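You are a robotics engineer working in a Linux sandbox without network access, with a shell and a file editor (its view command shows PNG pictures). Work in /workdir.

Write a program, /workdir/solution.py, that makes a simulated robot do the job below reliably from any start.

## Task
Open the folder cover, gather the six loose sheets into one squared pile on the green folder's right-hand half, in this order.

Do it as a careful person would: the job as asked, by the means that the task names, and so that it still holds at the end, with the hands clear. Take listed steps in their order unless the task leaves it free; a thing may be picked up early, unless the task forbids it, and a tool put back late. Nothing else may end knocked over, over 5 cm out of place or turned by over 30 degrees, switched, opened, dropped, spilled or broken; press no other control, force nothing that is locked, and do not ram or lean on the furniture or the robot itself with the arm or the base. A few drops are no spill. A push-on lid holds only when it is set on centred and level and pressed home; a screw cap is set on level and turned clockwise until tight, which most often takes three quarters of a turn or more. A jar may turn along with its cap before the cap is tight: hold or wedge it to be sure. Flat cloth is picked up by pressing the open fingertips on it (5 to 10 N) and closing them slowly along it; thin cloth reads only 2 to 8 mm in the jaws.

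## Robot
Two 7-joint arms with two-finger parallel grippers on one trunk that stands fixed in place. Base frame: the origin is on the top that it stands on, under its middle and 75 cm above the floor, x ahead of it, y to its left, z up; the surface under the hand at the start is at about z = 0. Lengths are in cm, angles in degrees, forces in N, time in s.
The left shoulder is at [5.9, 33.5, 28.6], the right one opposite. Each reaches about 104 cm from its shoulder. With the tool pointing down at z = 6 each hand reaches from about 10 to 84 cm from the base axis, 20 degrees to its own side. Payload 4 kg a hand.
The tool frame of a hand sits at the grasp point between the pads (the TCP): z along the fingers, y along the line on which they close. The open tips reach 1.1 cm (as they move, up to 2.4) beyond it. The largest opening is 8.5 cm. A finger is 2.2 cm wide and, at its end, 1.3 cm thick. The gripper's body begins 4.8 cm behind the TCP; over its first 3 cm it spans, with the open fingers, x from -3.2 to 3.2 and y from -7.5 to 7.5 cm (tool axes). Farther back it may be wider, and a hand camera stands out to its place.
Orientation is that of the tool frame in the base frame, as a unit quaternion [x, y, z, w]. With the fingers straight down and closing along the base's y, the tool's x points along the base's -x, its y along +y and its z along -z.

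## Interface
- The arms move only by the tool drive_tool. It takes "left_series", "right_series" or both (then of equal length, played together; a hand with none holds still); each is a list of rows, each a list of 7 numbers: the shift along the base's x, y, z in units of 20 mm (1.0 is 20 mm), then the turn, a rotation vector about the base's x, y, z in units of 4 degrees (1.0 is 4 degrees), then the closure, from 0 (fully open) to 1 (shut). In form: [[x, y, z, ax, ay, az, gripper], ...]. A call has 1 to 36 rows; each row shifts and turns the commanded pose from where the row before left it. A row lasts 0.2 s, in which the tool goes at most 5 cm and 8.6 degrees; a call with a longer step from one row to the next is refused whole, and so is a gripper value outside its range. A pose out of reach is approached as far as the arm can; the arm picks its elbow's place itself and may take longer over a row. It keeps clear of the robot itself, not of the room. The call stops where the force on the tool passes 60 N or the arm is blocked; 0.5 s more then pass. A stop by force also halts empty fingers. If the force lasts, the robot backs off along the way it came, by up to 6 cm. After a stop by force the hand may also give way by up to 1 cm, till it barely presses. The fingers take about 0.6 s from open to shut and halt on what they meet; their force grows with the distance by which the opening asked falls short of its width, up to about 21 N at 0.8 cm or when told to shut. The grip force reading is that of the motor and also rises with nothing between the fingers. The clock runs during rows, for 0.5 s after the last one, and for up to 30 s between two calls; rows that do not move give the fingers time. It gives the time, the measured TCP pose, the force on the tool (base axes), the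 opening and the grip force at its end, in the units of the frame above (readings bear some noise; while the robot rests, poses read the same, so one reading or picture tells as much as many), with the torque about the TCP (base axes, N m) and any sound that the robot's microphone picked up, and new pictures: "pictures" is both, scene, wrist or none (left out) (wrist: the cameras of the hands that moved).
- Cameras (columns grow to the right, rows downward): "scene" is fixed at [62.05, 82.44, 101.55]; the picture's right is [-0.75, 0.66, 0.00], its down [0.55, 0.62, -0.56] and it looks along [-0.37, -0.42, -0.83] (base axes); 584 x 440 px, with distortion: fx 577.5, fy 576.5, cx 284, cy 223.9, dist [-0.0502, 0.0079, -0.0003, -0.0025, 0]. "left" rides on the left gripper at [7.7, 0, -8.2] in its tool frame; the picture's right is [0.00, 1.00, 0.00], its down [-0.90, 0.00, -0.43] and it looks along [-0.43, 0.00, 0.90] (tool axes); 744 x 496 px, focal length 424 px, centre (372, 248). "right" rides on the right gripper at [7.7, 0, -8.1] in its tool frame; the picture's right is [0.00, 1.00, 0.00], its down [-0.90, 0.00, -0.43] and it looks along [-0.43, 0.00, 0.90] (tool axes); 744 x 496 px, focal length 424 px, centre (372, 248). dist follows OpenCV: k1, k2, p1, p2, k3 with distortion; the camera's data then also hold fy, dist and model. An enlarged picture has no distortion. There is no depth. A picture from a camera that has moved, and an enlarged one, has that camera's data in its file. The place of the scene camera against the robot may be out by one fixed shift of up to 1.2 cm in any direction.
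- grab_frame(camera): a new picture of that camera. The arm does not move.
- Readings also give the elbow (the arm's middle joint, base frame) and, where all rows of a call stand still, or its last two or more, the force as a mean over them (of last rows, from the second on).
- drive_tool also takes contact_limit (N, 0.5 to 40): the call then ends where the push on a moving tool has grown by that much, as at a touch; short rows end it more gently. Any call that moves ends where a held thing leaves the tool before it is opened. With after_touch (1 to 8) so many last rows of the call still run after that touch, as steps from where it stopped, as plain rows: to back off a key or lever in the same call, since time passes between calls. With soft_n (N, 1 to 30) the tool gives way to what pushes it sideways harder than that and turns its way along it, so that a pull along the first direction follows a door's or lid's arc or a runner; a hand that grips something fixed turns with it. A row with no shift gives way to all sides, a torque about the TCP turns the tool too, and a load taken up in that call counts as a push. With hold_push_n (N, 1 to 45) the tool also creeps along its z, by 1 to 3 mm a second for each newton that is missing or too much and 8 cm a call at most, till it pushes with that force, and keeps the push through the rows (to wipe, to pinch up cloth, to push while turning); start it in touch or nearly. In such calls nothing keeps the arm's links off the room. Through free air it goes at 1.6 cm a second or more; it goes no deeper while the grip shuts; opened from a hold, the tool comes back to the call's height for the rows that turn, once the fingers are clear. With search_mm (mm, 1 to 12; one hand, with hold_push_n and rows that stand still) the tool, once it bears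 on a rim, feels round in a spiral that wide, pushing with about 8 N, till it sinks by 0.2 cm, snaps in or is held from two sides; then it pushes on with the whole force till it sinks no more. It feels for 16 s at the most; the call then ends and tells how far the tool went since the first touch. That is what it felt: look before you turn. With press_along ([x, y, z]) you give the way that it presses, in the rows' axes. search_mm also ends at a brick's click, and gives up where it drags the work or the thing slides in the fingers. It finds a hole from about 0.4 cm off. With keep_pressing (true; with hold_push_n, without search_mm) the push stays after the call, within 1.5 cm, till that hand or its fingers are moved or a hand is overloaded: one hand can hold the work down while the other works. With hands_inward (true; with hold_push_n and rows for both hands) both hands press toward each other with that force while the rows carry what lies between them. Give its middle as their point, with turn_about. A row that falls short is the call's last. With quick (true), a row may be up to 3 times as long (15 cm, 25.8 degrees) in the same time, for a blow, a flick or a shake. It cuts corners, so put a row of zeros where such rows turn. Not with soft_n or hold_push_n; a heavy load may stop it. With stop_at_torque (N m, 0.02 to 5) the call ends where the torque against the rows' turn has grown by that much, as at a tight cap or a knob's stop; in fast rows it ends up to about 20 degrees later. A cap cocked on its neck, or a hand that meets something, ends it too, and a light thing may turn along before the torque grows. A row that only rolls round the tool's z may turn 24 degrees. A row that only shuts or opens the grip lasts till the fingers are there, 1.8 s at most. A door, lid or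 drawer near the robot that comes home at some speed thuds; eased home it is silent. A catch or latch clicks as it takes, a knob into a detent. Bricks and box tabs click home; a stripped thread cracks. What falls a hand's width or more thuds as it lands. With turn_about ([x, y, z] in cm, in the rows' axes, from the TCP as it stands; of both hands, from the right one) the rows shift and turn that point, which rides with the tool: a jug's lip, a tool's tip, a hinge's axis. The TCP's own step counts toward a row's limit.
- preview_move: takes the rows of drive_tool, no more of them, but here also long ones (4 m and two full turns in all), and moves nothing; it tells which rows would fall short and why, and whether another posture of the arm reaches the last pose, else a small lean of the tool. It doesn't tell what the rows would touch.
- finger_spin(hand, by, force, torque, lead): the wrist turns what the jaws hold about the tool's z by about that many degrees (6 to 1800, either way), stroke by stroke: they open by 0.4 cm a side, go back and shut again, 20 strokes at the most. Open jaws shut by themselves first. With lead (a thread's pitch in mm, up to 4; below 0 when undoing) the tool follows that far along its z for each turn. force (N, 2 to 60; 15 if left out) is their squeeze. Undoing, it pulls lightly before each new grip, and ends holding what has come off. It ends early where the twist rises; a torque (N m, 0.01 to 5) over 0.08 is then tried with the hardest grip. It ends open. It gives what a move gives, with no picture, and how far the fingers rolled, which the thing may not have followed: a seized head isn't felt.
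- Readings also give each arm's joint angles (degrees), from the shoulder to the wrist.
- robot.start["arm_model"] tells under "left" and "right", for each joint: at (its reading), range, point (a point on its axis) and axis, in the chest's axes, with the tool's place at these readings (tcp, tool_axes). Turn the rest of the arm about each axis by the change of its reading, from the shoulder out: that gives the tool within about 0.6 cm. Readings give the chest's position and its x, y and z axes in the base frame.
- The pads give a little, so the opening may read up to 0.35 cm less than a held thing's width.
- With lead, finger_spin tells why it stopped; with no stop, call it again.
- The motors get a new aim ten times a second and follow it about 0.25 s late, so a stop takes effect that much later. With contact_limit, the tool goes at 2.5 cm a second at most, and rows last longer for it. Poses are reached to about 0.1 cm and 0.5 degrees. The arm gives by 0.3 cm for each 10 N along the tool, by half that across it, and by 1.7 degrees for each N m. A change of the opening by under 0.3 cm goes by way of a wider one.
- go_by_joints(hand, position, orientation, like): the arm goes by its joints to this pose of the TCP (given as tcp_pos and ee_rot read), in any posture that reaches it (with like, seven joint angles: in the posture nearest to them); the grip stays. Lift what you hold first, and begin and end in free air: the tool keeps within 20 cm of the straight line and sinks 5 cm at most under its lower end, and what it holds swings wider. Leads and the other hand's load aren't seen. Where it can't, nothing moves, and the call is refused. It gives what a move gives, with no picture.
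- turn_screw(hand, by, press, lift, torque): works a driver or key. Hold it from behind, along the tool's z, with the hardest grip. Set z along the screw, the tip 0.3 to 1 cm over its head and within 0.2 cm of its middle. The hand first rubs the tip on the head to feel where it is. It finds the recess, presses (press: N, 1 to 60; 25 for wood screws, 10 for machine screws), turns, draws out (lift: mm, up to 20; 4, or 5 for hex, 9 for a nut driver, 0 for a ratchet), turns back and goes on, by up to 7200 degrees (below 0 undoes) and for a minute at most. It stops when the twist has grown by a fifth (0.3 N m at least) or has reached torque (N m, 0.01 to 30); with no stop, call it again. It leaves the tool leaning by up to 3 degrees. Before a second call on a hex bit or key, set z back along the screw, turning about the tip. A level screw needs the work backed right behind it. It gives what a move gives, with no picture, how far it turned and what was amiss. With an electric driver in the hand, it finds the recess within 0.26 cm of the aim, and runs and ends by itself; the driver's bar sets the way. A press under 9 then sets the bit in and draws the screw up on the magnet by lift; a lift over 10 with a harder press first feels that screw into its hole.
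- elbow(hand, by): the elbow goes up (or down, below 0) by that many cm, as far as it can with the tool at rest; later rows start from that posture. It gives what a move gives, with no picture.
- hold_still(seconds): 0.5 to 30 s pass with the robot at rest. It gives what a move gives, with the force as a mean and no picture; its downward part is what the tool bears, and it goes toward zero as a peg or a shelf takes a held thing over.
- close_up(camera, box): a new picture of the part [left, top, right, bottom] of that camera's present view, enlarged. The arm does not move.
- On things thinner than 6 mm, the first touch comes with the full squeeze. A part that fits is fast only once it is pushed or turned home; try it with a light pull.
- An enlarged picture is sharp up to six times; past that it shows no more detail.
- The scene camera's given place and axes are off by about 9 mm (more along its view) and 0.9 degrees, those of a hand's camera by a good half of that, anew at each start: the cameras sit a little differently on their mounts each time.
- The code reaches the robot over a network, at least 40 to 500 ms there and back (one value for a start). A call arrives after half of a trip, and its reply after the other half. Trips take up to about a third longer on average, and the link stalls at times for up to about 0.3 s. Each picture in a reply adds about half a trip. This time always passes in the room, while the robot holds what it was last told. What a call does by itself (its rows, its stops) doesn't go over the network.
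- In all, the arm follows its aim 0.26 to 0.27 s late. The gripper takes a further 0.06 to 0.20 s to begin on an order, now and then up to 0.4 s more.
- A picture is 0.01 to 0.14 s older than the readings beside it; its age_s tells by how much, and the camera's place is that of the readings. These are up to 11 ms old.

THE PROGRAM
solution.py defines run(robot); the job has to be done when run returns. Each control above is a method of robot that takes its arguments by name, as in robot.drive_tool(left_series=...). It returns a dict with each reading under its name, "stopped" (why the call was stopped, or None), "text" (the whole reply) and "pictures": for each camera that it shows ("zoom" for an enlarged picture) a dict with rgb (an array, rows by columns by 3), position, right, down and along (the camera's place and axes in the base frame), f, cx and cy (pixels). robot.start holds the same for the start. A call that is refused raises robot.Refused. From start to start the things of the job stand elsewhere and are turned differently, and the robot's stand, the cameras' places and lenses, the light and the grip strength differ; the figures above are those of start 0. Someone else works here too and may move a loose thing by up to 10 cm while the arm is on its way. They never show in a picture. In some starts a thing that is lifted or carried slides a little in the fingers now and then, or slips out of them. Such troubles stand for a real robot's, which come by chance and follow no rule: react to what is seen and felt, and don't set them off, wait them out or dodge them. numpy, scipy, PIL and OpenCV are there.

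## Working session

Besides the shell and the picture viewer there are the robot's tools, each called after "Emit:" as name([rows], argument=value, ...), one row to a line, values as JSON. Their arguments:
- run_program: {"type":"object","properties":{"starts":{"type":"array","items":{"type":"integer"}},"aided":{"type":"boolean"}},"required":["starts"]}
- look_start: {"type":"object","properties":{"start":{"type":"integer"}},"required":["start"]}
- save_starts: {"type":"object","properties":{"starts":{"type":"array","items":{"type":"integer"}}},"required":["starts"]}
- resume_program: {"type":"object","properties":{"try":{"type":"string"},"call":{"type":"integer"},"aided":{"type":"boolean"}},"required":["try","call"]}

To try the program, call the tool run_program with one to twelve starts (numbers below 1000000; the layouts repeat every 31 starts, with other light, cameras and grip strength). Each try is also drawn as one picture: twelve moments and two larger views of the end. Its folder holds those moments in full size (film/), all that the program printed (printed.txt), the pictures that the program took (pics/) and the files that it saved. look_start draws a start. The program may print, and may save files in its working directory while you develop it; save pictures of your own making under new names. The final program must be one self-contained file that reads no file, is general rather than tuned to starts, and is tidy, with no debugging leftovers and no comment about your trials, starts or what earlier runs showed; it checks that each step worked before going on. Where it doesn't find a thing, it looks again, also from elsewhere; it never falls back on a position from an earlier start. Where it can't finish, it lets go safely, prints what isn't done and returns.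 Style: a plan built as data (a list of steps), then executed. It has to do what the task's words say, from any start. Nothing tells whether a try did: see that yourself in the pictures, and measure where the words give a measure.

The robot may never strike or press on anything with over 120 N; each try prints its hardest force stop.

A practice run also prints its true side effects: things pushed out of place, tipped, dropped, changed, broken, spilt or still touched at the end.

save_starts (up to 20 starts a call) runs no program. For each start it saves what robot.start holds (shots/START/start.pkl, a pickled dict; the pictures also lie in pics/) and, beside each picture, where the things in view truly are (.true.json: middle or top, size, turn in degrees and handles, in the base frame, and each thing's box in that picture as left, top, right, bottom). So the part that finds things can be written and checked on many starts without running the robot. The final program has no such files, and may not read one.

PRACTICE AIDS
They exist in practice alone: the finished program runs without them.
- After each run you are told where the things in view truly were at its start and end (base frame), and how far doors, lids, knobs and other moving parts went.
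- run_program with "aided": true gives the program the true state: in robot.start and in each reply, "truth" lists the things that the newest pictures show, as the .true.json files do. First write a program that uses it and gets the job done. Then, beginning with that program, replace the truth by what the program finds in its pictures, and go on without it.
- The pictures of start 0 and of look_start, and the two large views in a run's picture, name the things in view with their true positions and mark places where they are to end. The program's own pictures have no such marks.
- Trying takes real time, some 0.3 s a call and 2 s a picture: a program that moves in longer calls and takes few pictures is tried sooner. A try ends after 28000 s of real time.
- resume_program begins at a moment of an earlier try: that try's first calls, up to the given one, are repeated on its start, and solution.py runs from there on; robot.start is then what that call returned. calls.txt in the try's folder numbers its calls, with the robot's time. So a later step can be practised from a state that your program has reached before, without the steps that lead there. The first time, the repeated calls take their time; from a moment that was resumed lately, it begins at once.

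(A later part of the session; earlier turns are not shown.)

```bash
cd /workdir && ls dev && wc -l dev/p1_arms.py dev/p2_eyes.py dev/p3_job.py && cat dev/p1_arms.py
```

```text
aid.py
aid2.py
at.py
check.py
chk0.py
chroma.py
cl.py
counter
ev0.py
ev1.py
ev2.py
ev3.py
ev4.py
exp1.py
fake.py
joints0.txt
joints1.txt
joints2.txt
joints3.txt
joints4.txt
joints5.txt
joints6.txt
joints7.txt
joints8.txt
joints9.txt
kin.py
lg.sh
log0.txt
log1.txt
log10.txt
log11.txt
log2.txt
log3.txt
log4.txt
log5.txt
log6.txt
log7.txt
log8.txt
log9.txt
looks
mont.py
motion.py
old
p1_arms.py
p2_eyes.py
p3_job.py
t1.py
t2.py
tab.py
truth_eyes.py
v.png
v2.png
work.py
  225 dev/p1_arms.py
  176 dev/p2_eyes.py
  418 dev/p3_job.py
  819 total
"""Opens the folder and brings the loose sheets onto its right-hand half as one squared pile.

Paper creases in the jaws, so all is done by sliding. The sheets are pushed aside to make room, the
cover is opened with two hands, the sheets are squared between the hands, the folder is slipped under
the pile, and the pile is slid home. After each step the left hand's camera looks down on the desk.
Lengths are in cm, angles in degrees, forces in N.
"""
import re
from collections import namedtuple
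from itertools import dropwhile, zip_longest

import cv2
import numpy as np
from scipy.optimize import least_squares
from scipy.spatial.transform import Rotation as Rot

L, R = 'left', 'right'
SIDES = ((L, 1), (R, -1))
SHOULDER = {L: np.array([6.0, 33.0, 28.6]), R: np.array([6.0, -33.0, 28.6])}
UPPER_ARM, FOREARM, HAND = 42.1, 31.4, 31.0
FINGER = 1.1                        # half of a finger's width
HOVER = 9.0
SHEET = np.array([14.85, 10.5])     # half sizes of an A4 sheet
FOLDER = np.array([15.4, 12.25])    # half sizes of the shut folder: along the spine, across it


class Trouble(Exception):
    """A move or a look did not go as planned."""


# ---------------------------------------------------------------- geometry

def unit(angle):
    return np.array([np.cos(np.radians(angle)), np.sin(np.radians(angle))])


def heading(vector):
    return float(np.degrees(np.arctan2(vector[1], vector[0])))


def wrap(angle, period=360):
    return (angle + period / 2) % period - period / 2


def length(vector):
    return float(np.linalg.norm(vector))


class Frame(namedtuple('Frame', 'centre yaw')):
    """A place on the desk. The x of a sheet or the folder runs along its long side;
    the folder's y points from its free edge to its spine."""

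    @property
    def axes(self):
        return np.array([unit(self.yaw), unit(self.yaw + 90)])

    def at(self, x, y):
        return self.centre + np.array([x, y]) @ self.axes

    def local(self, points):
        return (points - self.centre) @ self.axes.T


def orient(yaw, lean=0.0, roll=0.0):
    """Fingers down, closing across unit(yaw); the hand's camera stands out towards -unit(yaw)."""
    return Rot.from_euler('ZYX', [yaw, 180 + lean, roll], degrees=True)


def gap(grip):
    return float(np.interp(grip, [0, .25, .5, .75, 1], [8.53, 6.51, 4.39, 2.24, 0.0]))


def tip(grip):
    """How far the fingertips reach beyond the TCP."""
    return float(np.interp(grip, [0, .25, .5, .75, 1], [1.05, 1.78, 2.22, 2.42, 2.42]))


def toe(point, outward, tilt, grip, side, **more):
    """The waypoint that tilts the hand outward and puts the inner tip edge of its lower finger at this point."""
    yaw = outward - 90 * side
    offset = orient(yaw, 0, tilt * side).apply([0, side * gap(grip) / 2, tip(grip)])
    return dict(at=np.asarray(point, float) - offset, yaw=yaw, lean=0, roll=tilt * side, grip=grip, **more)


def posture(hand, place, turn):
    """Joint angles for a pose. The right upper arm points across to the left, away
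    from what stands beside its shoulder; the left elbow is uppermost."""
    mirror = np.diag([1, 1 if hand == R else -1, 1])
    tool = Rot.from_matrix(mirror @ turn.as_matrix() @ mirror)
    wrist = mirror @ (place - SHOULDER[hand]) - tool.apply([0, 0, HAND])
    span = length(wrist)
    axis = wrist / span
    side = np.cross([0, 0, 1], axis) / length(axis[:2])
    along = min((span ** 2 + UPPER_ARM ** 2 - FOREARM ** 2) / (2 * span), UPPER_ARM)
    elbows = [axis * along + np.sqrt(UPPER_ARM ** 2 - along ** 2) * (unit(swing) @ [np.cross(axis, side), side])
              for swing in (range(81) if hand == R else [0])]
    elbow = min(elbows, key=lambda e: abs(heading(e) - 83))

    def pointing(vector):
        return [heading(vector), heading([vector[2], length(vector[:2])])]

    first = pointing(elbow)
    if elbow[:2] @ wrist[:2] < 0 and hand == L:
        first = [first[0] + 180, -first[1]]
    upper = Rot.from_euler('ZY', first, degrees=True)
    second = pointing(upper.inv().apply(wrist - elbow))
    third = ((upper * Rot.from_euler('ZY', second, degrees=True)).inv() * tool).as_euler('ZYZ', degrees=True)
    return [float(wrap(q)) for q in (*first, -second[0], second[1], -third[0], third[1], 180 - third[2])]


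# ---------------------------------------------------------------- the arms

class Arms:
    """Turns waypoints into rows. A waypoint is a dict with any of: at (place), by (shift), z, yaw,
    lean, roll, grip, and rows (the least number of rows to spend on it)."""

    FIELDS = dict(z=2, yaw=3, lean=4, roll=5, grip=6)

    def __init__(self, robot):
        self.robot = robot
        self.last = robot.hold_still(seconds=0.5)
        self.aim = {hand: np.zeros(7) for hand in (L, R)}
        self.resync(L, R)

    def place(self, hand):
        return np.array(self.last[hand + '_tcp_pos'], float)

    def turn(self, hand):
        return Rot.from_quat(self.last[hand + '_ee_rot'])

    def force(self, hand):
        return np.array(self.last[hand + '_contact_force'], float)

    def resync(self, *hands):
        for hand in hands:
            yaw, lean, roll = (self.turn(hand) * orient(0).inv()).as_euler('ZYX', degrees=True)
            self.aim[hand][:6] = [*self.place(hand), yaw, lean, -roll]

    def target(self, now, point):
        new = now.copy()
        at, by = point.get('at', ()), point.get('by', ())
        new[:len(at)] = at
        new[:len(by)] += by
        for name, index in self.FIELDS.items():
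            new[index] = point.get(name, new[index])
        new[3] = now[3] + wrap(new[3] - now[3])
        return new

    def poses(self, ways):
        """One pose for each row and hand, such that the hands pass their waypoints together."""
        poses = {hand: [self.aim[hand]] for hand in ways}
        for points in zip_longest(*ways.values(), fillvalue={}):
            goals = {hand: self.target(poses[hand][-1], point) for hand, point in zip(ways, points)}
            steps = [goals[hand] - poses[hand][-1] for hand in ways]
            count = max([point.get('rows', 1) for point in points]
                        + [max(length(step[:3]) / 4, length(step[3:6]) / 8) for step in steps])
            for hand in ways:
                poses[hand] += list(np.linspace(poses[hand][-1], goals[hand], int(np.ceil(count)) + 1)[1:])
        return {hand: np.array(way) for hand, way in poses.items()}

    @staticmethod
    def rows(poses):
        spins = [(orient(*b[3:6]) * orient(*a[3:6]).inv()).as_rotvec(degrees=True) for a, b in zip(poses, poses[1:])]
        return np.c_[np.diff(poses[:, :3], axis=0) / 2, np.array(spins) / 4, poses[1:, 6].clip(0, 1)].tolist()

    def move(self, ways, **options):
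        """Plays each hand's list of waypoints."""
        poses, push = self.poses(ways), options.get('hold_push_n')
        for _ in range(20):
            self.last = self.robot.drive_tool(
                **{hand + '_series': self.rows(way[:37]) for hand, way in poses.items()}, **options)
            stopped = self.last['stopped'] or ''
            brushed = re.search(r'row (\d+).*held thing left', stopped)
            short = [float(cm) for cm in re.findall(r'short by ([\d.]+) cm', self.last['text'])]
            for hand, way in poses.items():
                rest = way[min(int(brushed[1]) if brushed else 36, len(way) - 1):]
                self.aim[hand] = rest[0].copy()
                if stopped or short:
                    self.resync(hand)
                elif push:
                    self.aim[hand][2] = self.place(hand)[2] - 0.03 * push
                if push:
                    rest[:, 2] += self.aim[hand][2] - rest[0, 2]
                if brushed:     # paper that slips off a finger ends the call: take up the way again
                    rest = np.vstack([np.linspace(self.aim[hand], rest[0], 3), rest[1:]])
                poses[hand] = np.vstack([self.aim[hand], rest[1:]])
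            if stopped and not brushed:
                raise Trouble(stopped)
            if max(short, default=0) > 1.5:
                raise Trouble('a place is out of reach')
            if all(len(way) == 1 for way in poses.values()):
                return
        raise Trouble('a move keeps being stopped')

    def slide(self, force, ways):
        """Plays the waypoints while the hands bear down with this force."""
        self.move(ways, hold_push_n=force, press_along=[0, 0, -1])

    def hold(self, hand, force):
        """The hand keeps bearing down while the other one works."""
        self.move({hand: [dict(rows=2)]}, hold_push_n=force, keep_pressing=True)

    def rise(self):
        self.resync(L, R)
        low = {hand: [dict(z=HOVER)] for hand in (L, R) if self.aim[hand][2] < HOVER - 0.5}
        if low:
            self.move(low)

    def swing(self, hand, point):
        """Goes to the waypoint by the joints, arriving with the elbow where it is clear of the room."""
        new = self.target(self.aim[hand], point)
        turn = orient(*new[3:6])
        self.last = self.robot.go_by_joints(hand=hand, position=new[:3].tolist(), orientation=turn.as_quat().tolist(),
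                                            like=posture(hand, new[:3], turn))
        self.resync(hand)

    def glide(self, point):
        """Takes the left hand to the waypoint in a line, turning it the way round that its last joint allows."""
        now = self.aim[L]
        new = self.target(now, point)
        slack = [heading(pose[:2] - SHOULDER[L][:2]) - 180 for pose in (now, new)]
        wound = slack[0] - self.last['left_joint angles'][6]
        new[3] = now[3] + slack[1] + wrap(new[3] - slack[1]) - wound - wrap(now[3] - wound)
        self.move({L: [dict(at=pose[:3], yaw=pose[3], lean=pose[4], roll=pose[5], grip=pose[6])
                       for pose in np.linspace(now, new, 4)[1:]]})
```

```bash
cd /workdir && cat dev/p2_eyes.py
```

```text
# ---------------------------------------------------------------- seeing

UNKNOWN, DESK, PAPER, GREEN = range(4)
CELL, ORIGIN, CELLS = 0.125, np.array([0.0, -50.0]), (600, 1280)


def grown(mask, size):
    return cv2.dilate(mask.astype(np.uint8), cv2.getStructuringElement(cv2.MORPH_ELLIPSE, (int(size) | 1,) * 2)) > 0


def shrunk(mask, size):
    return ~grown(~mask, size)


def opened(mask, size):
    return grown(shrunk(mask, size), size)


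def linked(mask, seeds):
    """The pieces of the mask that hold a seed."""
    pieces = cv2.connectedComponents(mask.astype(np.uint8))[1]
    return np.isin(pieces, np.unique(pieces[mask & seeds]))


def blurred(image, sigma):
    return cv2.GaussianBlur(image.astype(np.float32), (0, 0), sigma)


def places(mask):
    return np.argwhere(mask) * CELL + ORIGIN


def patch(frame, xs, ys, step):
    """A grid of places between these limits of the frame's x and y."""
    return frame.centre + np.dstack(np.meshgrid(np.arange(*xs, step), np.arange(*ys, step), indexing='ij')) @ frame.axes


def classify(colour):
    """Labels the pixels of a white-balanced picture. White paper is a little bluer than the desk."""
    red, green, blue = np.log(colour).transpose(2, 0, 1)
    lit, greenness = green > -0.8, green - (red + blue) / 2
    greenish = (greenness > 0.2) & (green > red + 0.05)
    plain = lit & ~greenish
    inner = shrunk(plain, 5)
    smooth = opened(inner & (blurred(abs(green - blurred(green, 3)), 4) < 0.02), 13)
    if not smooth.any():
        return np.full(lit.shape, UNKNOWN, np.uint8)
    blueness = blurred((blue - (red + green) / 2) * inner, 2) / (blurred(inner, 2) + 1e-6)
    tints = blueness[smooth]
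    paper = blueness > np.median(tints[tints < np.percentile(tints, 15) + 0.04]) + 0.038
    folder = linked(lit & greenish, shrunk(lit & (greenness > 0.45), 5))
    plain &= grown(smooth, 31)
    return np.select([folder, plain & paper, plain], [GREEN, PAPER, DESK], UNKNOWN).astype(np.uint8)


def fit_outline(points, half, give):
    """Lays a rectangle of this half size, give or take, on edge points, passing over those that
    belong to something else. Gives its frame and its half size as seen."""
    centre, _, angle = cv2.minAreaRect(points.astype(np.float32))
    limits = np.array([np.inf, np.inf, np.inf, give, give])

    def misfit(p):
        return np.r_[(abs(Frame(p[:2], p[2]).local(points)) - half - p[3:]).max(axis=1), p[3:]]

    fits = []
    for yaw in (angle, angle + 90):
        p = np.array([*centre, yaw, 0, 0])
        for spread in (1.5, 0.5, 0.2):
            fit = least_squares(misfit, p, loss='cauchy', f_scale=spread, x_scale=[1, 1, 4, 1, 1], bounds=(-limits, limits))
            p = fit.x
        fits.append(fit)
    p = min(fits, key=lambda fit: fit.cost).x
    return Frame(p[:2], wrap(p[2], 180)), half + p[3:]


class View:
    """One picture from above, and what it shows on a grid over the desk."""

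    def __init__(self, picture, scale, offset):
        self.picture, self.scale, self.offset = picture, scale, offset.copy()
        self.y = picture['position'][1]
        colour = blurred(picture['rgb'], 0.7) + 2
        self.colour = colour / np.median(colour[colour[..., 1] >= np.percentile(colour[..., 1], 70)], axis=0)
        self.labels = classify(self.colour)
        grid = np.indices(CELLS).transpose(1, 2, 0) * CELL + ORIGIN
        chart = self.sample(self.labels, grid)
        paper = opened((chart == PAPER) & (grid[..., 0] > 11.5), 7)
        self.paper = linked(paper, shrunk(paper, 2 / CELL))
        self.green = chart == GREEN
        self.desk = opened(chart == DESK, 5)

    def sample(self, image, spots, method=cv2.INTER_NEAREST):
        """The image's values at a grid of places on the desk."""
        camera = self.picture
        rays = np.dstack([spots - self.offset, np.full(spots.shape[:2], 0.3)]) - camera['position']
        zoom = camera['f'] * self.scale / np.maximum(rays @ camera['along'], 1)
        columns, rows = camera['cx'] + zoom * (rays @ camera['right']), camera['cy'] + zoom * (rays @ camera['down'])
        return cv2.remap(image, columns.astype(np.float32), rows.astype(np.float32), method)

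    def share(self, label, frame, xs, ys):
        return (self.sample(self.labels, patch(frame, xs, ys, 0.1)) == label).mean()

    def sharpness(self, corner):
        """The green area that rounding would take off this corner (a frame that points into the folder)."""
        greenness = self.colour[..., 1] - (self.colour[..., 0] + self.colour[..., 2]) / 2
        values = self.sample(greenness, patch(corner, (-1.5, 3.5), (-1.5, 3.5), 0.04), cv2.INTER_CUBIC)
        green = values > np.median(values[50:, 50:]) / 2
        return (green & ~opened(green, 41))[:60, :60].sum() * 0.04 ** 2

    def folder(self):
        """The frame of the folder's lower half, whether the cover is open, and the folder's size as seen
        over its true size. A shut folder has sharp corners at its spine and round ones at its free edge."""
        edge = places(self.green & ~shrunk(self.green, 3) & grown(self.desk, 5))
        if len(edge) < 100:
            raise Trouble('the outline of the folder is not to be seen')
        if max(cv2.minAreaRect(edge.astype(np.float32))[1]) > 2.8 * FOLDER[0]:
            whole, _ = fit_outline(edge, FOLDER * [1, 2], 0.15)
            return Frame(whole.at(0, -FOLDER[1]), whole.yaw), True, 1.0
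        frame, half = fit_outline(edge, FOLDER, 0.6)
        vote = sum(y * np.clip(self.sharpness(Frame(frame.at(*half * (x, y)), frame.yaw + turn)) - 0.07, -0.05, 0.05)
                   for x, y, turn in ((-1, -1, 0), (1, -1, 90), (1, 1, 180), (-1, 1, 270)))
        return Frame(frame.centre, wrap(frame.yaw + 180 * (vote < 0))), False, half.sum() / FOLDER.sum()

    def pile(self):
        """The frame of the paper, taken as one pile, and how far any of it sticks out of a sheet's outline."""
        edge = places(self.paper & ~shrunk(self.paper, 3))
        frame, _ = fit_outline(edge[::2], SHEET, 0.6)
        return frame, abs(np.percentile(abs(frame.local(edge)), 99, axis=0) - SHEET).max()


class Eyes:
    """Finds the sheets and the folder, each from straight above, with the left hand's camera."""

    def __init__(self, arms):
        self.arms = arms
        self.scale, self.offset = 1.0, np.zeros(2)      # corrections for the way the camera sits
        self.expected = dict(paper=5.0, green=45.0)     # the y at which to look first
        self.views = []

    def view(self, y):
        for view in self.views:
            if abs(view.y - y) <= 8:
                return view
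        station = dict(at=[42.7, y, 45], yaw=-180, lean=15, roll=0, grip=0)
        if not self.views:
            self.arms.swing(L, station)
        self.arms.glide(station)
        self.views.append(View(self.arms.robot.grab_frame(camera=L)['pictures'][L], self.scale, self.offset))
        return self.views[-1]

    def find(self, kind):
        """A view from over this kind of thing; it is sought where it was last, then elsewhere."""
        for y in (self.expected[kind], 20, 60):
            for _ in range(3):
                view = self.view(y)
                ys = places(getattr(view, kind))[:, 1]
                if len(ys) * CELL ** 2 < 100:
                    break
                y = np.clip(min((ys.min() + ys.max()) / 2, ys.min() + 20 if kind == 'green' else np.inf), 3, 66)
                if abs(view.y - y) <= 8:
                    self.expected[kind] = y
                    return view
        raise Trouble('no %s is to be seen' % dict(paper='sheet', green='folder')[kind])

    def look(self):
        self.views = []
        order = sorted(self.expected, key=lambda kind: abs(self.expected[kind] - self.arms.place(L)[1]))
        found = {kind: self.find(kind) for kind in order}
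        self.over_paper = found['paper']
        self.paper = places(self.over_paper.paper)
        self.pile, self.overhang = self.over_paper.pile()
        near = abs(found['green'].y - self.over_paper.y) < 20 and self.over_paper.green.sum() > 0.8 * found['green'].green.sum()
        self.folder, self.open, size = (self.over_paper if near else found['green']).folder()
        self.scale *= size ** 0.7
```

```bash
cd /workdir && cat dev/p3_job.py
```

```text
# ---------------------------------------------------------------- the job

X, Y = 0, 90            # the two directions in which the sheets are gathered
SLANT = 14.0            # of the folder against the pile, so that one corner of it meets the pile first
INSET = 4.3             # of that corner from the pile's end
MARGIN = 2.0            # left between a landing finger and an edge that was seen
ON_COVER = (3, 15.5)    # where the left hand takes the open folder


class Job:
    def __init__(self, robot):
        self.arms = Arms(robot)
        self.eyes = Eyes(self.arms)
        self.pile_spot = self.folder_spot = self.right_limit = None

    # ---- moves that all steps share

    def withdraw(self):
        """Lifts both hands off the desk and takes the right one out of the way."""
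        self.arms.rise()
        if self.arms.last['right_joint angles'][5] < 0:     # an overturned wrist is righted up in the air
            self.arms.swing(R, dict(z=40))
        if length(self.arms.place(R) - [14, 0, 18]) > 1:
            self.arms.swing(R, dict(at=[14, 0, 18], yaw=180, lean=0, roll=0))

    def look(self):
        self.withdraw()
        self.eyes.look()
        if self.pile_spot is None:
            low, high = self.span(Y)
            self.pile_spot = np.array([32, np.clip((low + high) / 2 - 3, 5, 11)])
            self.folder_spot = Frame(self.pile_spot + [1.4, 34], SLANT)
            self.right_limit = min(low + 6, self.pile_spot[1] - 17)

    def land(self, spots, surface, force=4):
        """Sets the open fingertips of each hand down at its (place, yaw, lean) and lets them bear on the surface."""
        arms, z = self.arms, tip(0) + surface
        poses = {hand: dict(at=[*place, HOVER], yaw=yaw, lean=lean, roll=0, grip=0) for hand, (place, yaw, lean) in spots.items()}
        if L in poses:
            arms.glide(poses[L])
        if R in poses:
            arms.swing(R, poses[R])
        arms.move({hand: [dict(pose, z=6)] for hand, pose in poses.items()})
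        arms.move({hand: [dict(z=z + 0.5)] for hand in poses}, contact_limit=15)
        arms.slide(force, {hand: [dict(rows=6)] for hand in poses})

    def glide_rows(self, hand, goal, step):
        """The number of rows that take the hand to the goal in steps of this length."""
        return int(length(goal - self.arms.place(hand)[:2]) / step) + 3

    # ---- measures of the heap

    def span(self, axis):
        along = self.eyes.paper @ unit(axis)
        return along.min(), along.max()

    def extent(self, axis):
        """The middle of the heap, and its half length along the axis in the lane where the fences stand."""
        points = Frame(np.zeros(2), axis).local(self.eyes.paper)
        across = (points[:, 1].min() + points[:, 1].max()) / 2
        lane = points[abs(points[:, 1] - across) < 7.5, 0]
        return Frame(np.zeros(2), axis).at((lane.min() + lane.max()) / 2, across), np.ptp(lane) / 2

    def paper_spots(self, axis):
        """The places where both fingertips, set across the axis, land well on paper."""
        kernel = np.ones([int(size / CELL) for size in ((5.5, 13) if axis == X else (13, 5.5))], np.uint8)
        spots = places(cv2.erode(self.eyes.over_paper.paper.astype(np.uint8), kernel))
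        if not len(spots):
            raise Trouble('no sheet lies free to be pressed on')
        return spots

    def paper_end(self, axis, side):
        spots = self.paper_spots(axis)
        return spots[np.argmax(side * spots @ unit(axis) - 0.4 * abs((spots - self.extent(axis)[0]) @ unit(axis + 90)))]

    def clearance(self):
        """How far the nearest paper lies from the folder's lower half."""
        return (abs(self.eyes.folder.local(self.eyes.paper)) - FOLDER).max(axis=1).min()

    # ---- making room: the sheets are slid over one another with fingertips pressed on them

    def within_reach(self):
        return self.span(Y)[0] >= self.right_limit

    def fetch(self):
        spot = self.paper_end(Y, -1)
        hand = L if length(spot - SHOULDER[L][:2]) < 68 else R
        self.land({hand: (spot, -90, 0)}, surface=0.2)
        self.arms.slide(3, {hand: [dict(at=[np.clip(self.pile_spot[0] + 6, spot[0] - 10, spot[0]), spot[1] + 11], rows=12)]})

    def is_heaped(self):
        low, high = self.span(Y) - self.pile_spot[1]
        return high - low < 39 and -20 < low and high < 23

    def heap(self):
        ends = {hand: self.paper_end(Y, side) for hand, side in SIDES}
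        self.land({hand: (end, -90, 0) for hand, end in ends.items()}, surface=0.2)
        near = ends[R] + [0, np.clip(self.pile_spot[1] - 12 - ends[R][1], 0, 12)]
        far = np.array([near[0], min(near[1] + 27, ends[L][1])])
        self.arms.slide(3, {R: [dict(at=near, rows=22)], L: [dict(at=far)]})

    def fences_have_room(self):
        centre, half = self.extent(X)
        beyond = (half + MARGIN, half + MARGIN + 2 * FINGER + 1.5)
        return centre[0] - half > 14 and half < 19.5 and self.eyes.over_paper.share(UNKNOWN, Frame(centre, X), beyond, (-7, 7)) < 0.01

    def draw_near(self):
        ends = {hand: self.paper_end(X, side) for hand, side in SIDES}
        self.land({hand: (ends[hand], 90 - 90 * side, 0) for hand, side in SIDES}, surface=0.2)
        near = ends[R] + [np.clip(self.pile_spot[0] - 12 - ends[R][0], -4, 8), 0]
        far = ends[L] + [np.clip(near[0] + 29 - ends[L][0], -12, 0), 0]
        self.arms.slide(3, {R: [dict(at=near)], L: [dict(at=far, rows=14)]})

    # ---- moving the folder

    def steer_folder(self, goal):
        """Slides the shut folder to the goal. On the way the hand stirs it round: a sliding thing is easily turned."""
        centre, by = self.eyes.folder.centre, wrap(goal.yaw - self.eyes.folder.yaw)
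        out = centre - SHOULDER[L][:2]
        offset = out / length(out) * np.clip(26.5 - length(out), 0, 9)      # the hand cannot come closer to its shoulder
        if length(offset) > 3 or abs(by) <= 3:
            by = 0
        by += np.sign(by) * min(6, 2 + abs(by) / 10)
        yaw = -150 - by / 2
        self.land({L: (centre + offset, yaw, 0)}, surface=0.5, force=10)
        way = []
        if by:
            via = np.array([31.5, max(47, self.span(Y)[1] + 24.5)])
            count = int(abs(by) / 1.8) + 6
            way.append(dict(at=via, rows=self.glide_rows(L, via, 1.5)))
            way += [dict(at=via + [1.5, 3.5] * unit(45 * i), yaw=yaw + by * i / count) for i in range(count + 1)]
            centre = via
        way.append(dict(at=goal.centre + Frame(0, by).at(*offset), rows=int(length(goal.centre - centre) / 1.5) + 3))
        self.arms.slide(10, {L: way})

    def take_cover(self):
        self.land({L: (self.eyes.folder.at(*ON_COVER), self.eyes.folder.yaw - 90, 0)}, surface=0.5, force=8)

    @staticmethod
    def cover_at(folder, rows):
        return dict(at=folder.at(*ON_COVER), yaw=folder.yaw - 90, rows=rows)

    def shortfall(self):
        """How much farther to the left the shut folder has to lie for a hand to stand between it and the sheets."""
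        folder = self.eyes.folder
        return self.span(Y)[1] + MARGIN + 2 * FINGER + 1 - folder.centre[1] + FOLDER @ abs(folder.axes[:, 1])

    def folder_is_aside(self):
        return self.eyes.open or self.shortfall() <= 0

    def push_folder_aside(self):
        self.steer_folder(Frame(self.eyes.folder.centre + [0, self.shortfall() + 1.5], self.eyes.folder.yaw))

    def folder_is_placed(self):
        folder, spot = self.eyes.folder, self.folder_spot
        return length(folder.centre - spot.centre) < (3.5 if self.eyes.open else 2) and abs(wrap(folder.yaw - spot.yaw)) < 4.5

    def place_folder(self):
        if self.eyes.open:
            self.take_cover()
            self.arms.slide(10, {L: [self.cover_at(self.folder_spot, 16)]})
        else:
            self.steer_folder(self.folder_spot)

    # ---- the cover

    def cover_is_open(self):
        return self.eyes.open

    def open_cover(self):
        """The left hand stands behind the spine. A finger of the right hand catches the cover's edge and raises
        the cover; the left hand takes it over between its fingers and lays it down."""
        arms, folder = self.arms, self.eyes.folder
        along, out, outward = folder.axes[0], -folder.axes[1], folder.yaw - 90
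        hinge = folder.at(0, FOLDER[1])
        grip, near, far = 0.5, -11, 5

        def arc(offset, radius, angle):
            return np.array([*(hinge + along * offset + out * radius * unit(angle)[0]), 0.3 + radius * unit(angle)[1]])

        def lifter(point, tilt, **more):
            return toe(point, outward, tilt, grip, 1, **more)

        def receiver(radius, angle, opening):
            return dict(at=arc(far, radius, angle), yaw=outward - 90, grip=opening, roll=np.interp(angle, [70, 90, 150], [20, 0, -22]))

        edge = folder.at(near, -FOLDER[1] - MARGIN)
        self.land({L: (folder.at(near + 8, FOLDER[1] + MARGIN + FINGER), outward, 0)}, surface=0, force=5)
        arms.swing(R, lifter([*edge, HOVER - 2], 10))
        arms.hold(L, 5)
        arms.move({R: [lifter([*edge, 0.8], 10, rows=4), lifter([*edge, 0.3], 10, rows=2)]})
        arms.slide(2, {R: [dict(rows=5), dict(by=-out * (2 * MARGIN + 0.5), rows=20), dict(rows=2)]})
        arms.move({R: [dict(by=[*(-out * 0.1), 1.0], rows=6), dict(rows=2)]})
        arms.resync(L)
        if arms.force(R)[:2] @ out < 1.5:
            arms.move({L: [dict(by=[*-out, 3])], R: [dict(by=[*(out * 2), 3])]})
            raise Trouble('the finger did not catch the cover')
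        touch = arms.place(R) + arms.turn(R).apply([0, gap(grip) / 2, tip(grip)])
        hinge = hinge + out * ((touch[:2] - hinge) @ out - 23.95)
        for angle, radius, tilt in ((3, 23.55, 16), (5, 23.35, 23), (10, 23.0, 31), (18, 22.6, 36)):
            arms.move({R: [lifter(arc(near, radius, angle), tilt, rows=4)]})
        arms.resync(L)
        arms.move({L: [dict(by=[*-out, 3]), dict(at=[*(hinge - out * 6 + along * far), 20]),
                       dict(at=[*(hinge - out * 2 + along * far), 34], yaw=outward - 90, grip=0.3)]})
        arms.move({R: [lifter(arc(near, 22.2, angle), 32 + angle / 5) for angle in range(25, 71, 5)]})
        arms.move({L: [receiver(31, 70, 0.3), receiver(23.5, 70, 0.3), receiver(23.5, 70, 0.55), dict(rows=2)]})
        arms.move({R: [dict(by=[*(out * 3.5), 3.5]), dict(by=[*(out * 15), 0], roll=15)]})
        arms.move({L: [receiver(23.5, angle, 0.55) for angle in range(75, 156, 5)]
                   + [toe(arc(far, 22.8, angle), outward + 180, 22, 0.55, -1) for angle in (163, 168, 172, 175, 177, 178.5)]})
        arms.move({L: [dict(by=-out * 1.8, rows=6), dict(by=[0, 0, 6], roll=-10), dict(z=12, roll=0), dict(at=hinge)]})

    # ---- squaring: the hands stand on the desk as two fences and push the edges of the sheets

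    def squeeze(self, centre, axis, stages, force=12):
        """Takes both fences through stages of (half their distance, grip, rows)."""
        ways, before = {L: [{}], R: [{}]}, self.arms.aim[L][6]
        for half, grip, rows in stages:
            for hand, side in SIDES:
                ways[hand].append(dict(at=centre + side * unit(axis) * (half + FINGER), by=[0, 0, tip(grip) - tip(before)],
                                       grip=grip, rows=rows))
            before = grip
        self.arms.slide(force, ways)

    def stroke(self, centre, axis, size, slack):
        """The fingers of both fences part along a circle, which turns each sheet to within slack degrees of square."""
        grips = np.linspace(0.7, 0, 9)
        spreads = np.array([gap(grip) / 2 + 0.8 for grip in grips])
        radius = np.hypot((size + spreads[-1] * unit(slack)[1]) / unit(slack)[0] - 0.15, spreads[-1])
        halves = np.sqrt(radius ** 2 - spreads ** 2)
        self.squeeze(centre, axis, [(halves[0] + 0.5, 0, 3)], force=4)
        self.arms.move({hand: [dict(z=tip(grips[0]) + 0.3, rows=2), dict(grip=grips[0], rows=3), dict(rows=2)] for hand in (L, R)})
        self.squeeze(centre, axis, [(halves[0] + 0.5, grips[0], 5), *zip(halves, grips, [1] * 9), (halves[-1], 0, 2)])

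    def align(self, axis, play, slacks=(), extent=None):
        """Closes the fences till each is play away from a squared pile's edge. Gives the middle between them."""
        size = SHEET[0 if axis == X else 1]
        centre, half = extent or self.extent(axis)
        self.land({hand: (centre + side * unit(axis) * (half + MARGIN + FINGER), axis + 90 - 90 * side, -2) for hand, side in SIDES},
                  surface=0, force=6)
        leeway = 3 + half - size
        shift = np.clip((self.pile_spot - centre) @ unit(axis), -leeway, leeway)
        centre, closed = centre + unit(axis) * shift, min(half, size + play)
        self.squeeze(centre, axis, [(closed, 0, int((half + MARGIN - closed + abs(shift)) / 0.7) + 2), (closed, 0, 2)])
        for slack in slacks:
            self.stroke(centre, axis, size, slack)
        self.arms.slide(4, {hand: [dict(by=side * unit(axis), rows=4)] for hand, side in SIDES})
        self.arms.rise()
        return centre

    def is_narrow(self):
        return max(abs(self.span(Y) - self.pile_spot[1])) < 15.8

    def narrow(self):
        self.align(Y, 2.5)

    def is_short(self):
        return self.extent(X)[1] < SHEET[0] + 2.4

    def shorten(self):
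        self.align(X, 1.8)

    def is_straight(self):
        return np.ptp(self.span(Y)) < 2 * SHEET[1] + 2.8

    def straighten(self):
        self.align(Y, 2.5, slacks=(12, 5, 1))

    def is_square(self):
        return self.eyes.overhang < 0.3 and abs(self.eyes.pile.yaw) < 3

    def is_pile(self):
        return self.eyes.overhang < 0.55

    def square(self):
        centre = self.align(X, -0.6)
        centre = self.align(Y, 1.0, slacks=(0,), extent=(centre, SHEET[1] + 1.0))
        centre = self.align(X, -0.4, extent=(centre, SHEET[0]))
        self.look()
        if self.is_pile() and length(centre - self.eyes.pile.centre) < 2:    # the fences show where the pile truly is
            self.eyes.offset += centre - self.eyes.pile.centre

    # ---- onto the folder

    def overlap(self):
        """How far the folder's leading corner reaches under the pile; 0 if it lies on top of it."""
        eyes = self.eyes
        corner = Frame(eyes.folder.at(*-FOLDER), eyes.folder.yaw)
        x, y = eyes.pile.local(corner.centre)
        hidden = eyes.over_paper.share(GREEN, corner, (0.4, 2), (0.1, 0.5)) < 0.3
        return SHEET[1] - y if hidden and abs(x) < SHEET[0] + 3 else 0

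    def corner_is_under(self):
        return self.overlap() > 1.0

    def can_enter(self):
        return self.is_pile() and self.eyes.folder.centre[1] < self.folder_spot.centre[1] + 5 and 7 < self.eyes.folder.yaw < 22

    def enter(self):
        """The left hand holds the pile's middle and the right one pushes its end, so that this end arches.
        The arch is slid over the corner of the folder and let down on it."""
        pile, folder = self.eyes.pile, self.eyes.folder
        depth = np.clip(11.5 * np.tan(np.radians(folder.yaw - pile.yaw)), 2, 3.2)
        goal = Frame(Frame(folder.at(*-FOLDER), pile.yaw).at(SHEET[0] - INSET, -SHEET[1]), pile.yaw)
        end = -SHEET[0] - FINGER

        def hands(y, push, rows):
            return {L: [dict(at=goal.at(3, y), rows=rows), {}], R: [dict(at=goal.at(end + push, y))]}

        self.land({L: (pile.at(3, 0), pile.yaw + 180, 0), R: (pile.at(end - 1.3, 0), pile.yaw + 180, -2)}, surface=0.3, force=5)
        self.arms.slide(5, hands(-1.5, -1.3, self.glide_rows(L, goal.at(3, -1.5), 0.7)))
        self.arms.slide(10, hands(-1.5, 1.6, 10))
        self.arms.slide(6, hands(depth, 1.6, 9))
        self.arms.slide(6, hands(depth, -1.0, 8))

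    def folder_is_under(self):
        return self.overlap() > 13

    def slip_under(self):
        """The right hand holds the pile's far edge down on the desk while the left one slides the folder under it."""
        pile, folder = self.eyes.pile, self.eyes.folder
        start, end = folder.at(*-FOLDER), pile.at(INSET - SHEET[0], -6.5)
        way = []
        for share, turned in ((0.2, 0), (0.45, 0.3), (0.7, 0.65), (1, 1)):
            corner = Frame(start + (end - start) * share, folder.yaw + (pile.yaw - folder.yaw) * turned)
            way.append(self.cover_at(Frame(corner.at(*FOLDER), corner.yaw), 6))
        self.take_cover()
        self.land({R: (pile.at(-3, 1.4 - SHEET[1]), pile.yaw - 90, 0)}, surface=0.3, force=8)
        self.arms.hold(R, 10)
        self.arms.slide(10, {L: way + [{}]})

    def misplacement(self):
        return self.eyes.folder.local(self.eyes.pile.centre), wrap(self.eyes.pile.yaw - self.eyes.folder.yaw)

    def is_home(self):
        (x, y), turn = self.misplacement()
        return self.is_pile() and abs(x) < 0.4 and abs(y) < 0.8 and abs(turn) < 1.2

    def slide_home(self):
        """The left hand holds the folder and the right one slides the pile: first towards the spine, then along it,
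        so that the pile meets the folder's turned-up corner from its low side."""
        pile, folder, grab = self.eyes.pile, self.eyes.folder, np.array([-2, -2.5])
        x, y = self.misplacement()[0]
        self.take_cover()
        self.arms.hold(L, 12)
        self.land({R: (pile.at(*grab), pile.yaw - 90, 0)}, surface=0.55)
        self.arms.slide(4, {R: [dict(rows=2), dict(at=folder.at(*grab + [x, 0]), yaw=folder.yaw - 90, rows=int(abs(y) / 0.6) + 4),
                                dict(at=folder.at(*grab), rows=int(abs(x) / 0.6) + 3), {}]})

    # ---- going back

    def is_apart(self):
        return not self.eyes.open or self.clearance() > 4

    def part(self):
        """Takes the sheets back to their place on the desk and the open folder to its own."""
        spots, middle = self.paper_spots(Y), self.eyes.paper.mean(axis=0)
        spots = spots[np.linalg.norm(spots - SHOULDER[R][:2], axis=1) < 70]
        if not len(spots):
            raise Trouble('the sheets are out of reach')
        spot = spots[np.argmin(np.linalg.norm(spots - middle, axis=1))]
        self.take_cover()
        self.land({R: (spot, -90, 0)}, surface=0.55)
        self.arms.slide(5, {R: [dict(by=self.pile_spot - middle)], L: [self.cover_at(self.folder_spot, 24)]})


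# ---------------------------------------------------------------- the plan

Step = namedtuple('Step', 'name action done tries needs', defaults=[None])

PLAN = [
    Step('draw the farthest sheets in', Job.fetch, Job.within_reach, 3),
    Step('push the sheets out of the way', Job.heap, Job.is_heaped, 3),
    Step('slide the folder clear of the sheets', Job.push_folder_aside, Job.folder_is_aside, 3),
    Step('clear a place for the folder', Job.narrow, Job.is_narrow, 3, Job.folder_is_aside),
    Step('turn the folder between the hands', Job.place_folder, Job.folder_is_placed, 7, Job.is_narrow),
    Step('open the cover', Job.open_cover, Job.cover_is_open, 3, Job.folder_is_placed),
    Step('draw the sheets away from the things behind them', Job.draw_near, Job.fences_have_room, 3),
    Step('push the ends of the sheets together', Job.shorten, Job.is_short, 3, Job.fences_have_room),
    Step('turn the sheets straight', Job.straighten, Job.is_straight, 3, Job.is_apart),
    Step('square the pile', Job.square, Job.is_square, 3, Job.is_straight),
    Step('set the open folder beside the pile', Job.place_folder, Job.folder_is_placed, 3),
    Step("bring the pile over the folder's corner", Job.enter, Job.corner_is_under, 3, Job.can_enter),
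    Step('slip the folder under the pile', Job.slip_under, Job.folder_is_under, 2, Job.is_pile),
    Step("slide the pile to the middle of the folder's right-hand half", Job.slide_home, Job.is_home, 5, Job.is_pile),
]
RETREAT = [Step('take the sheets off the folder to begin anew', Job.part, Job.is_apart, 3)]


def perform(job, step):
    """Repeats the step's action until a look shows that it has worked."""
    for _ in range(step.tries):
        if step.done(job) or (step.needs and not step.needs(job)):
            break
        print('Step:', step.name)
        try:
            step.action(job)
        except (Trouble, job.arms.robot.Refused) as trouble:
            print('Trouble:', trouble)
        job.look()
    return step.done(job)


def run(robot):
    job, left = Job(robot), PLAN
    try:
        job.look()
        for steps in (PLAN, RETREAT + PLAN, RETREAT + PLAN):
            left = list(dropwhile(lambda step: perform(job, step), steps))
            if not left:
                print("Done: the cover is open and the squared pile lies on the folder's right-hand half.")
                return
            print('Did not work:', left[0].name)
    except (Trouble, robot.Refused) as trouble:
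        print('Trouble:', trouble)
        job.arms.rise()
    print('Not done:', '; '.join(step.name for step in left))
```

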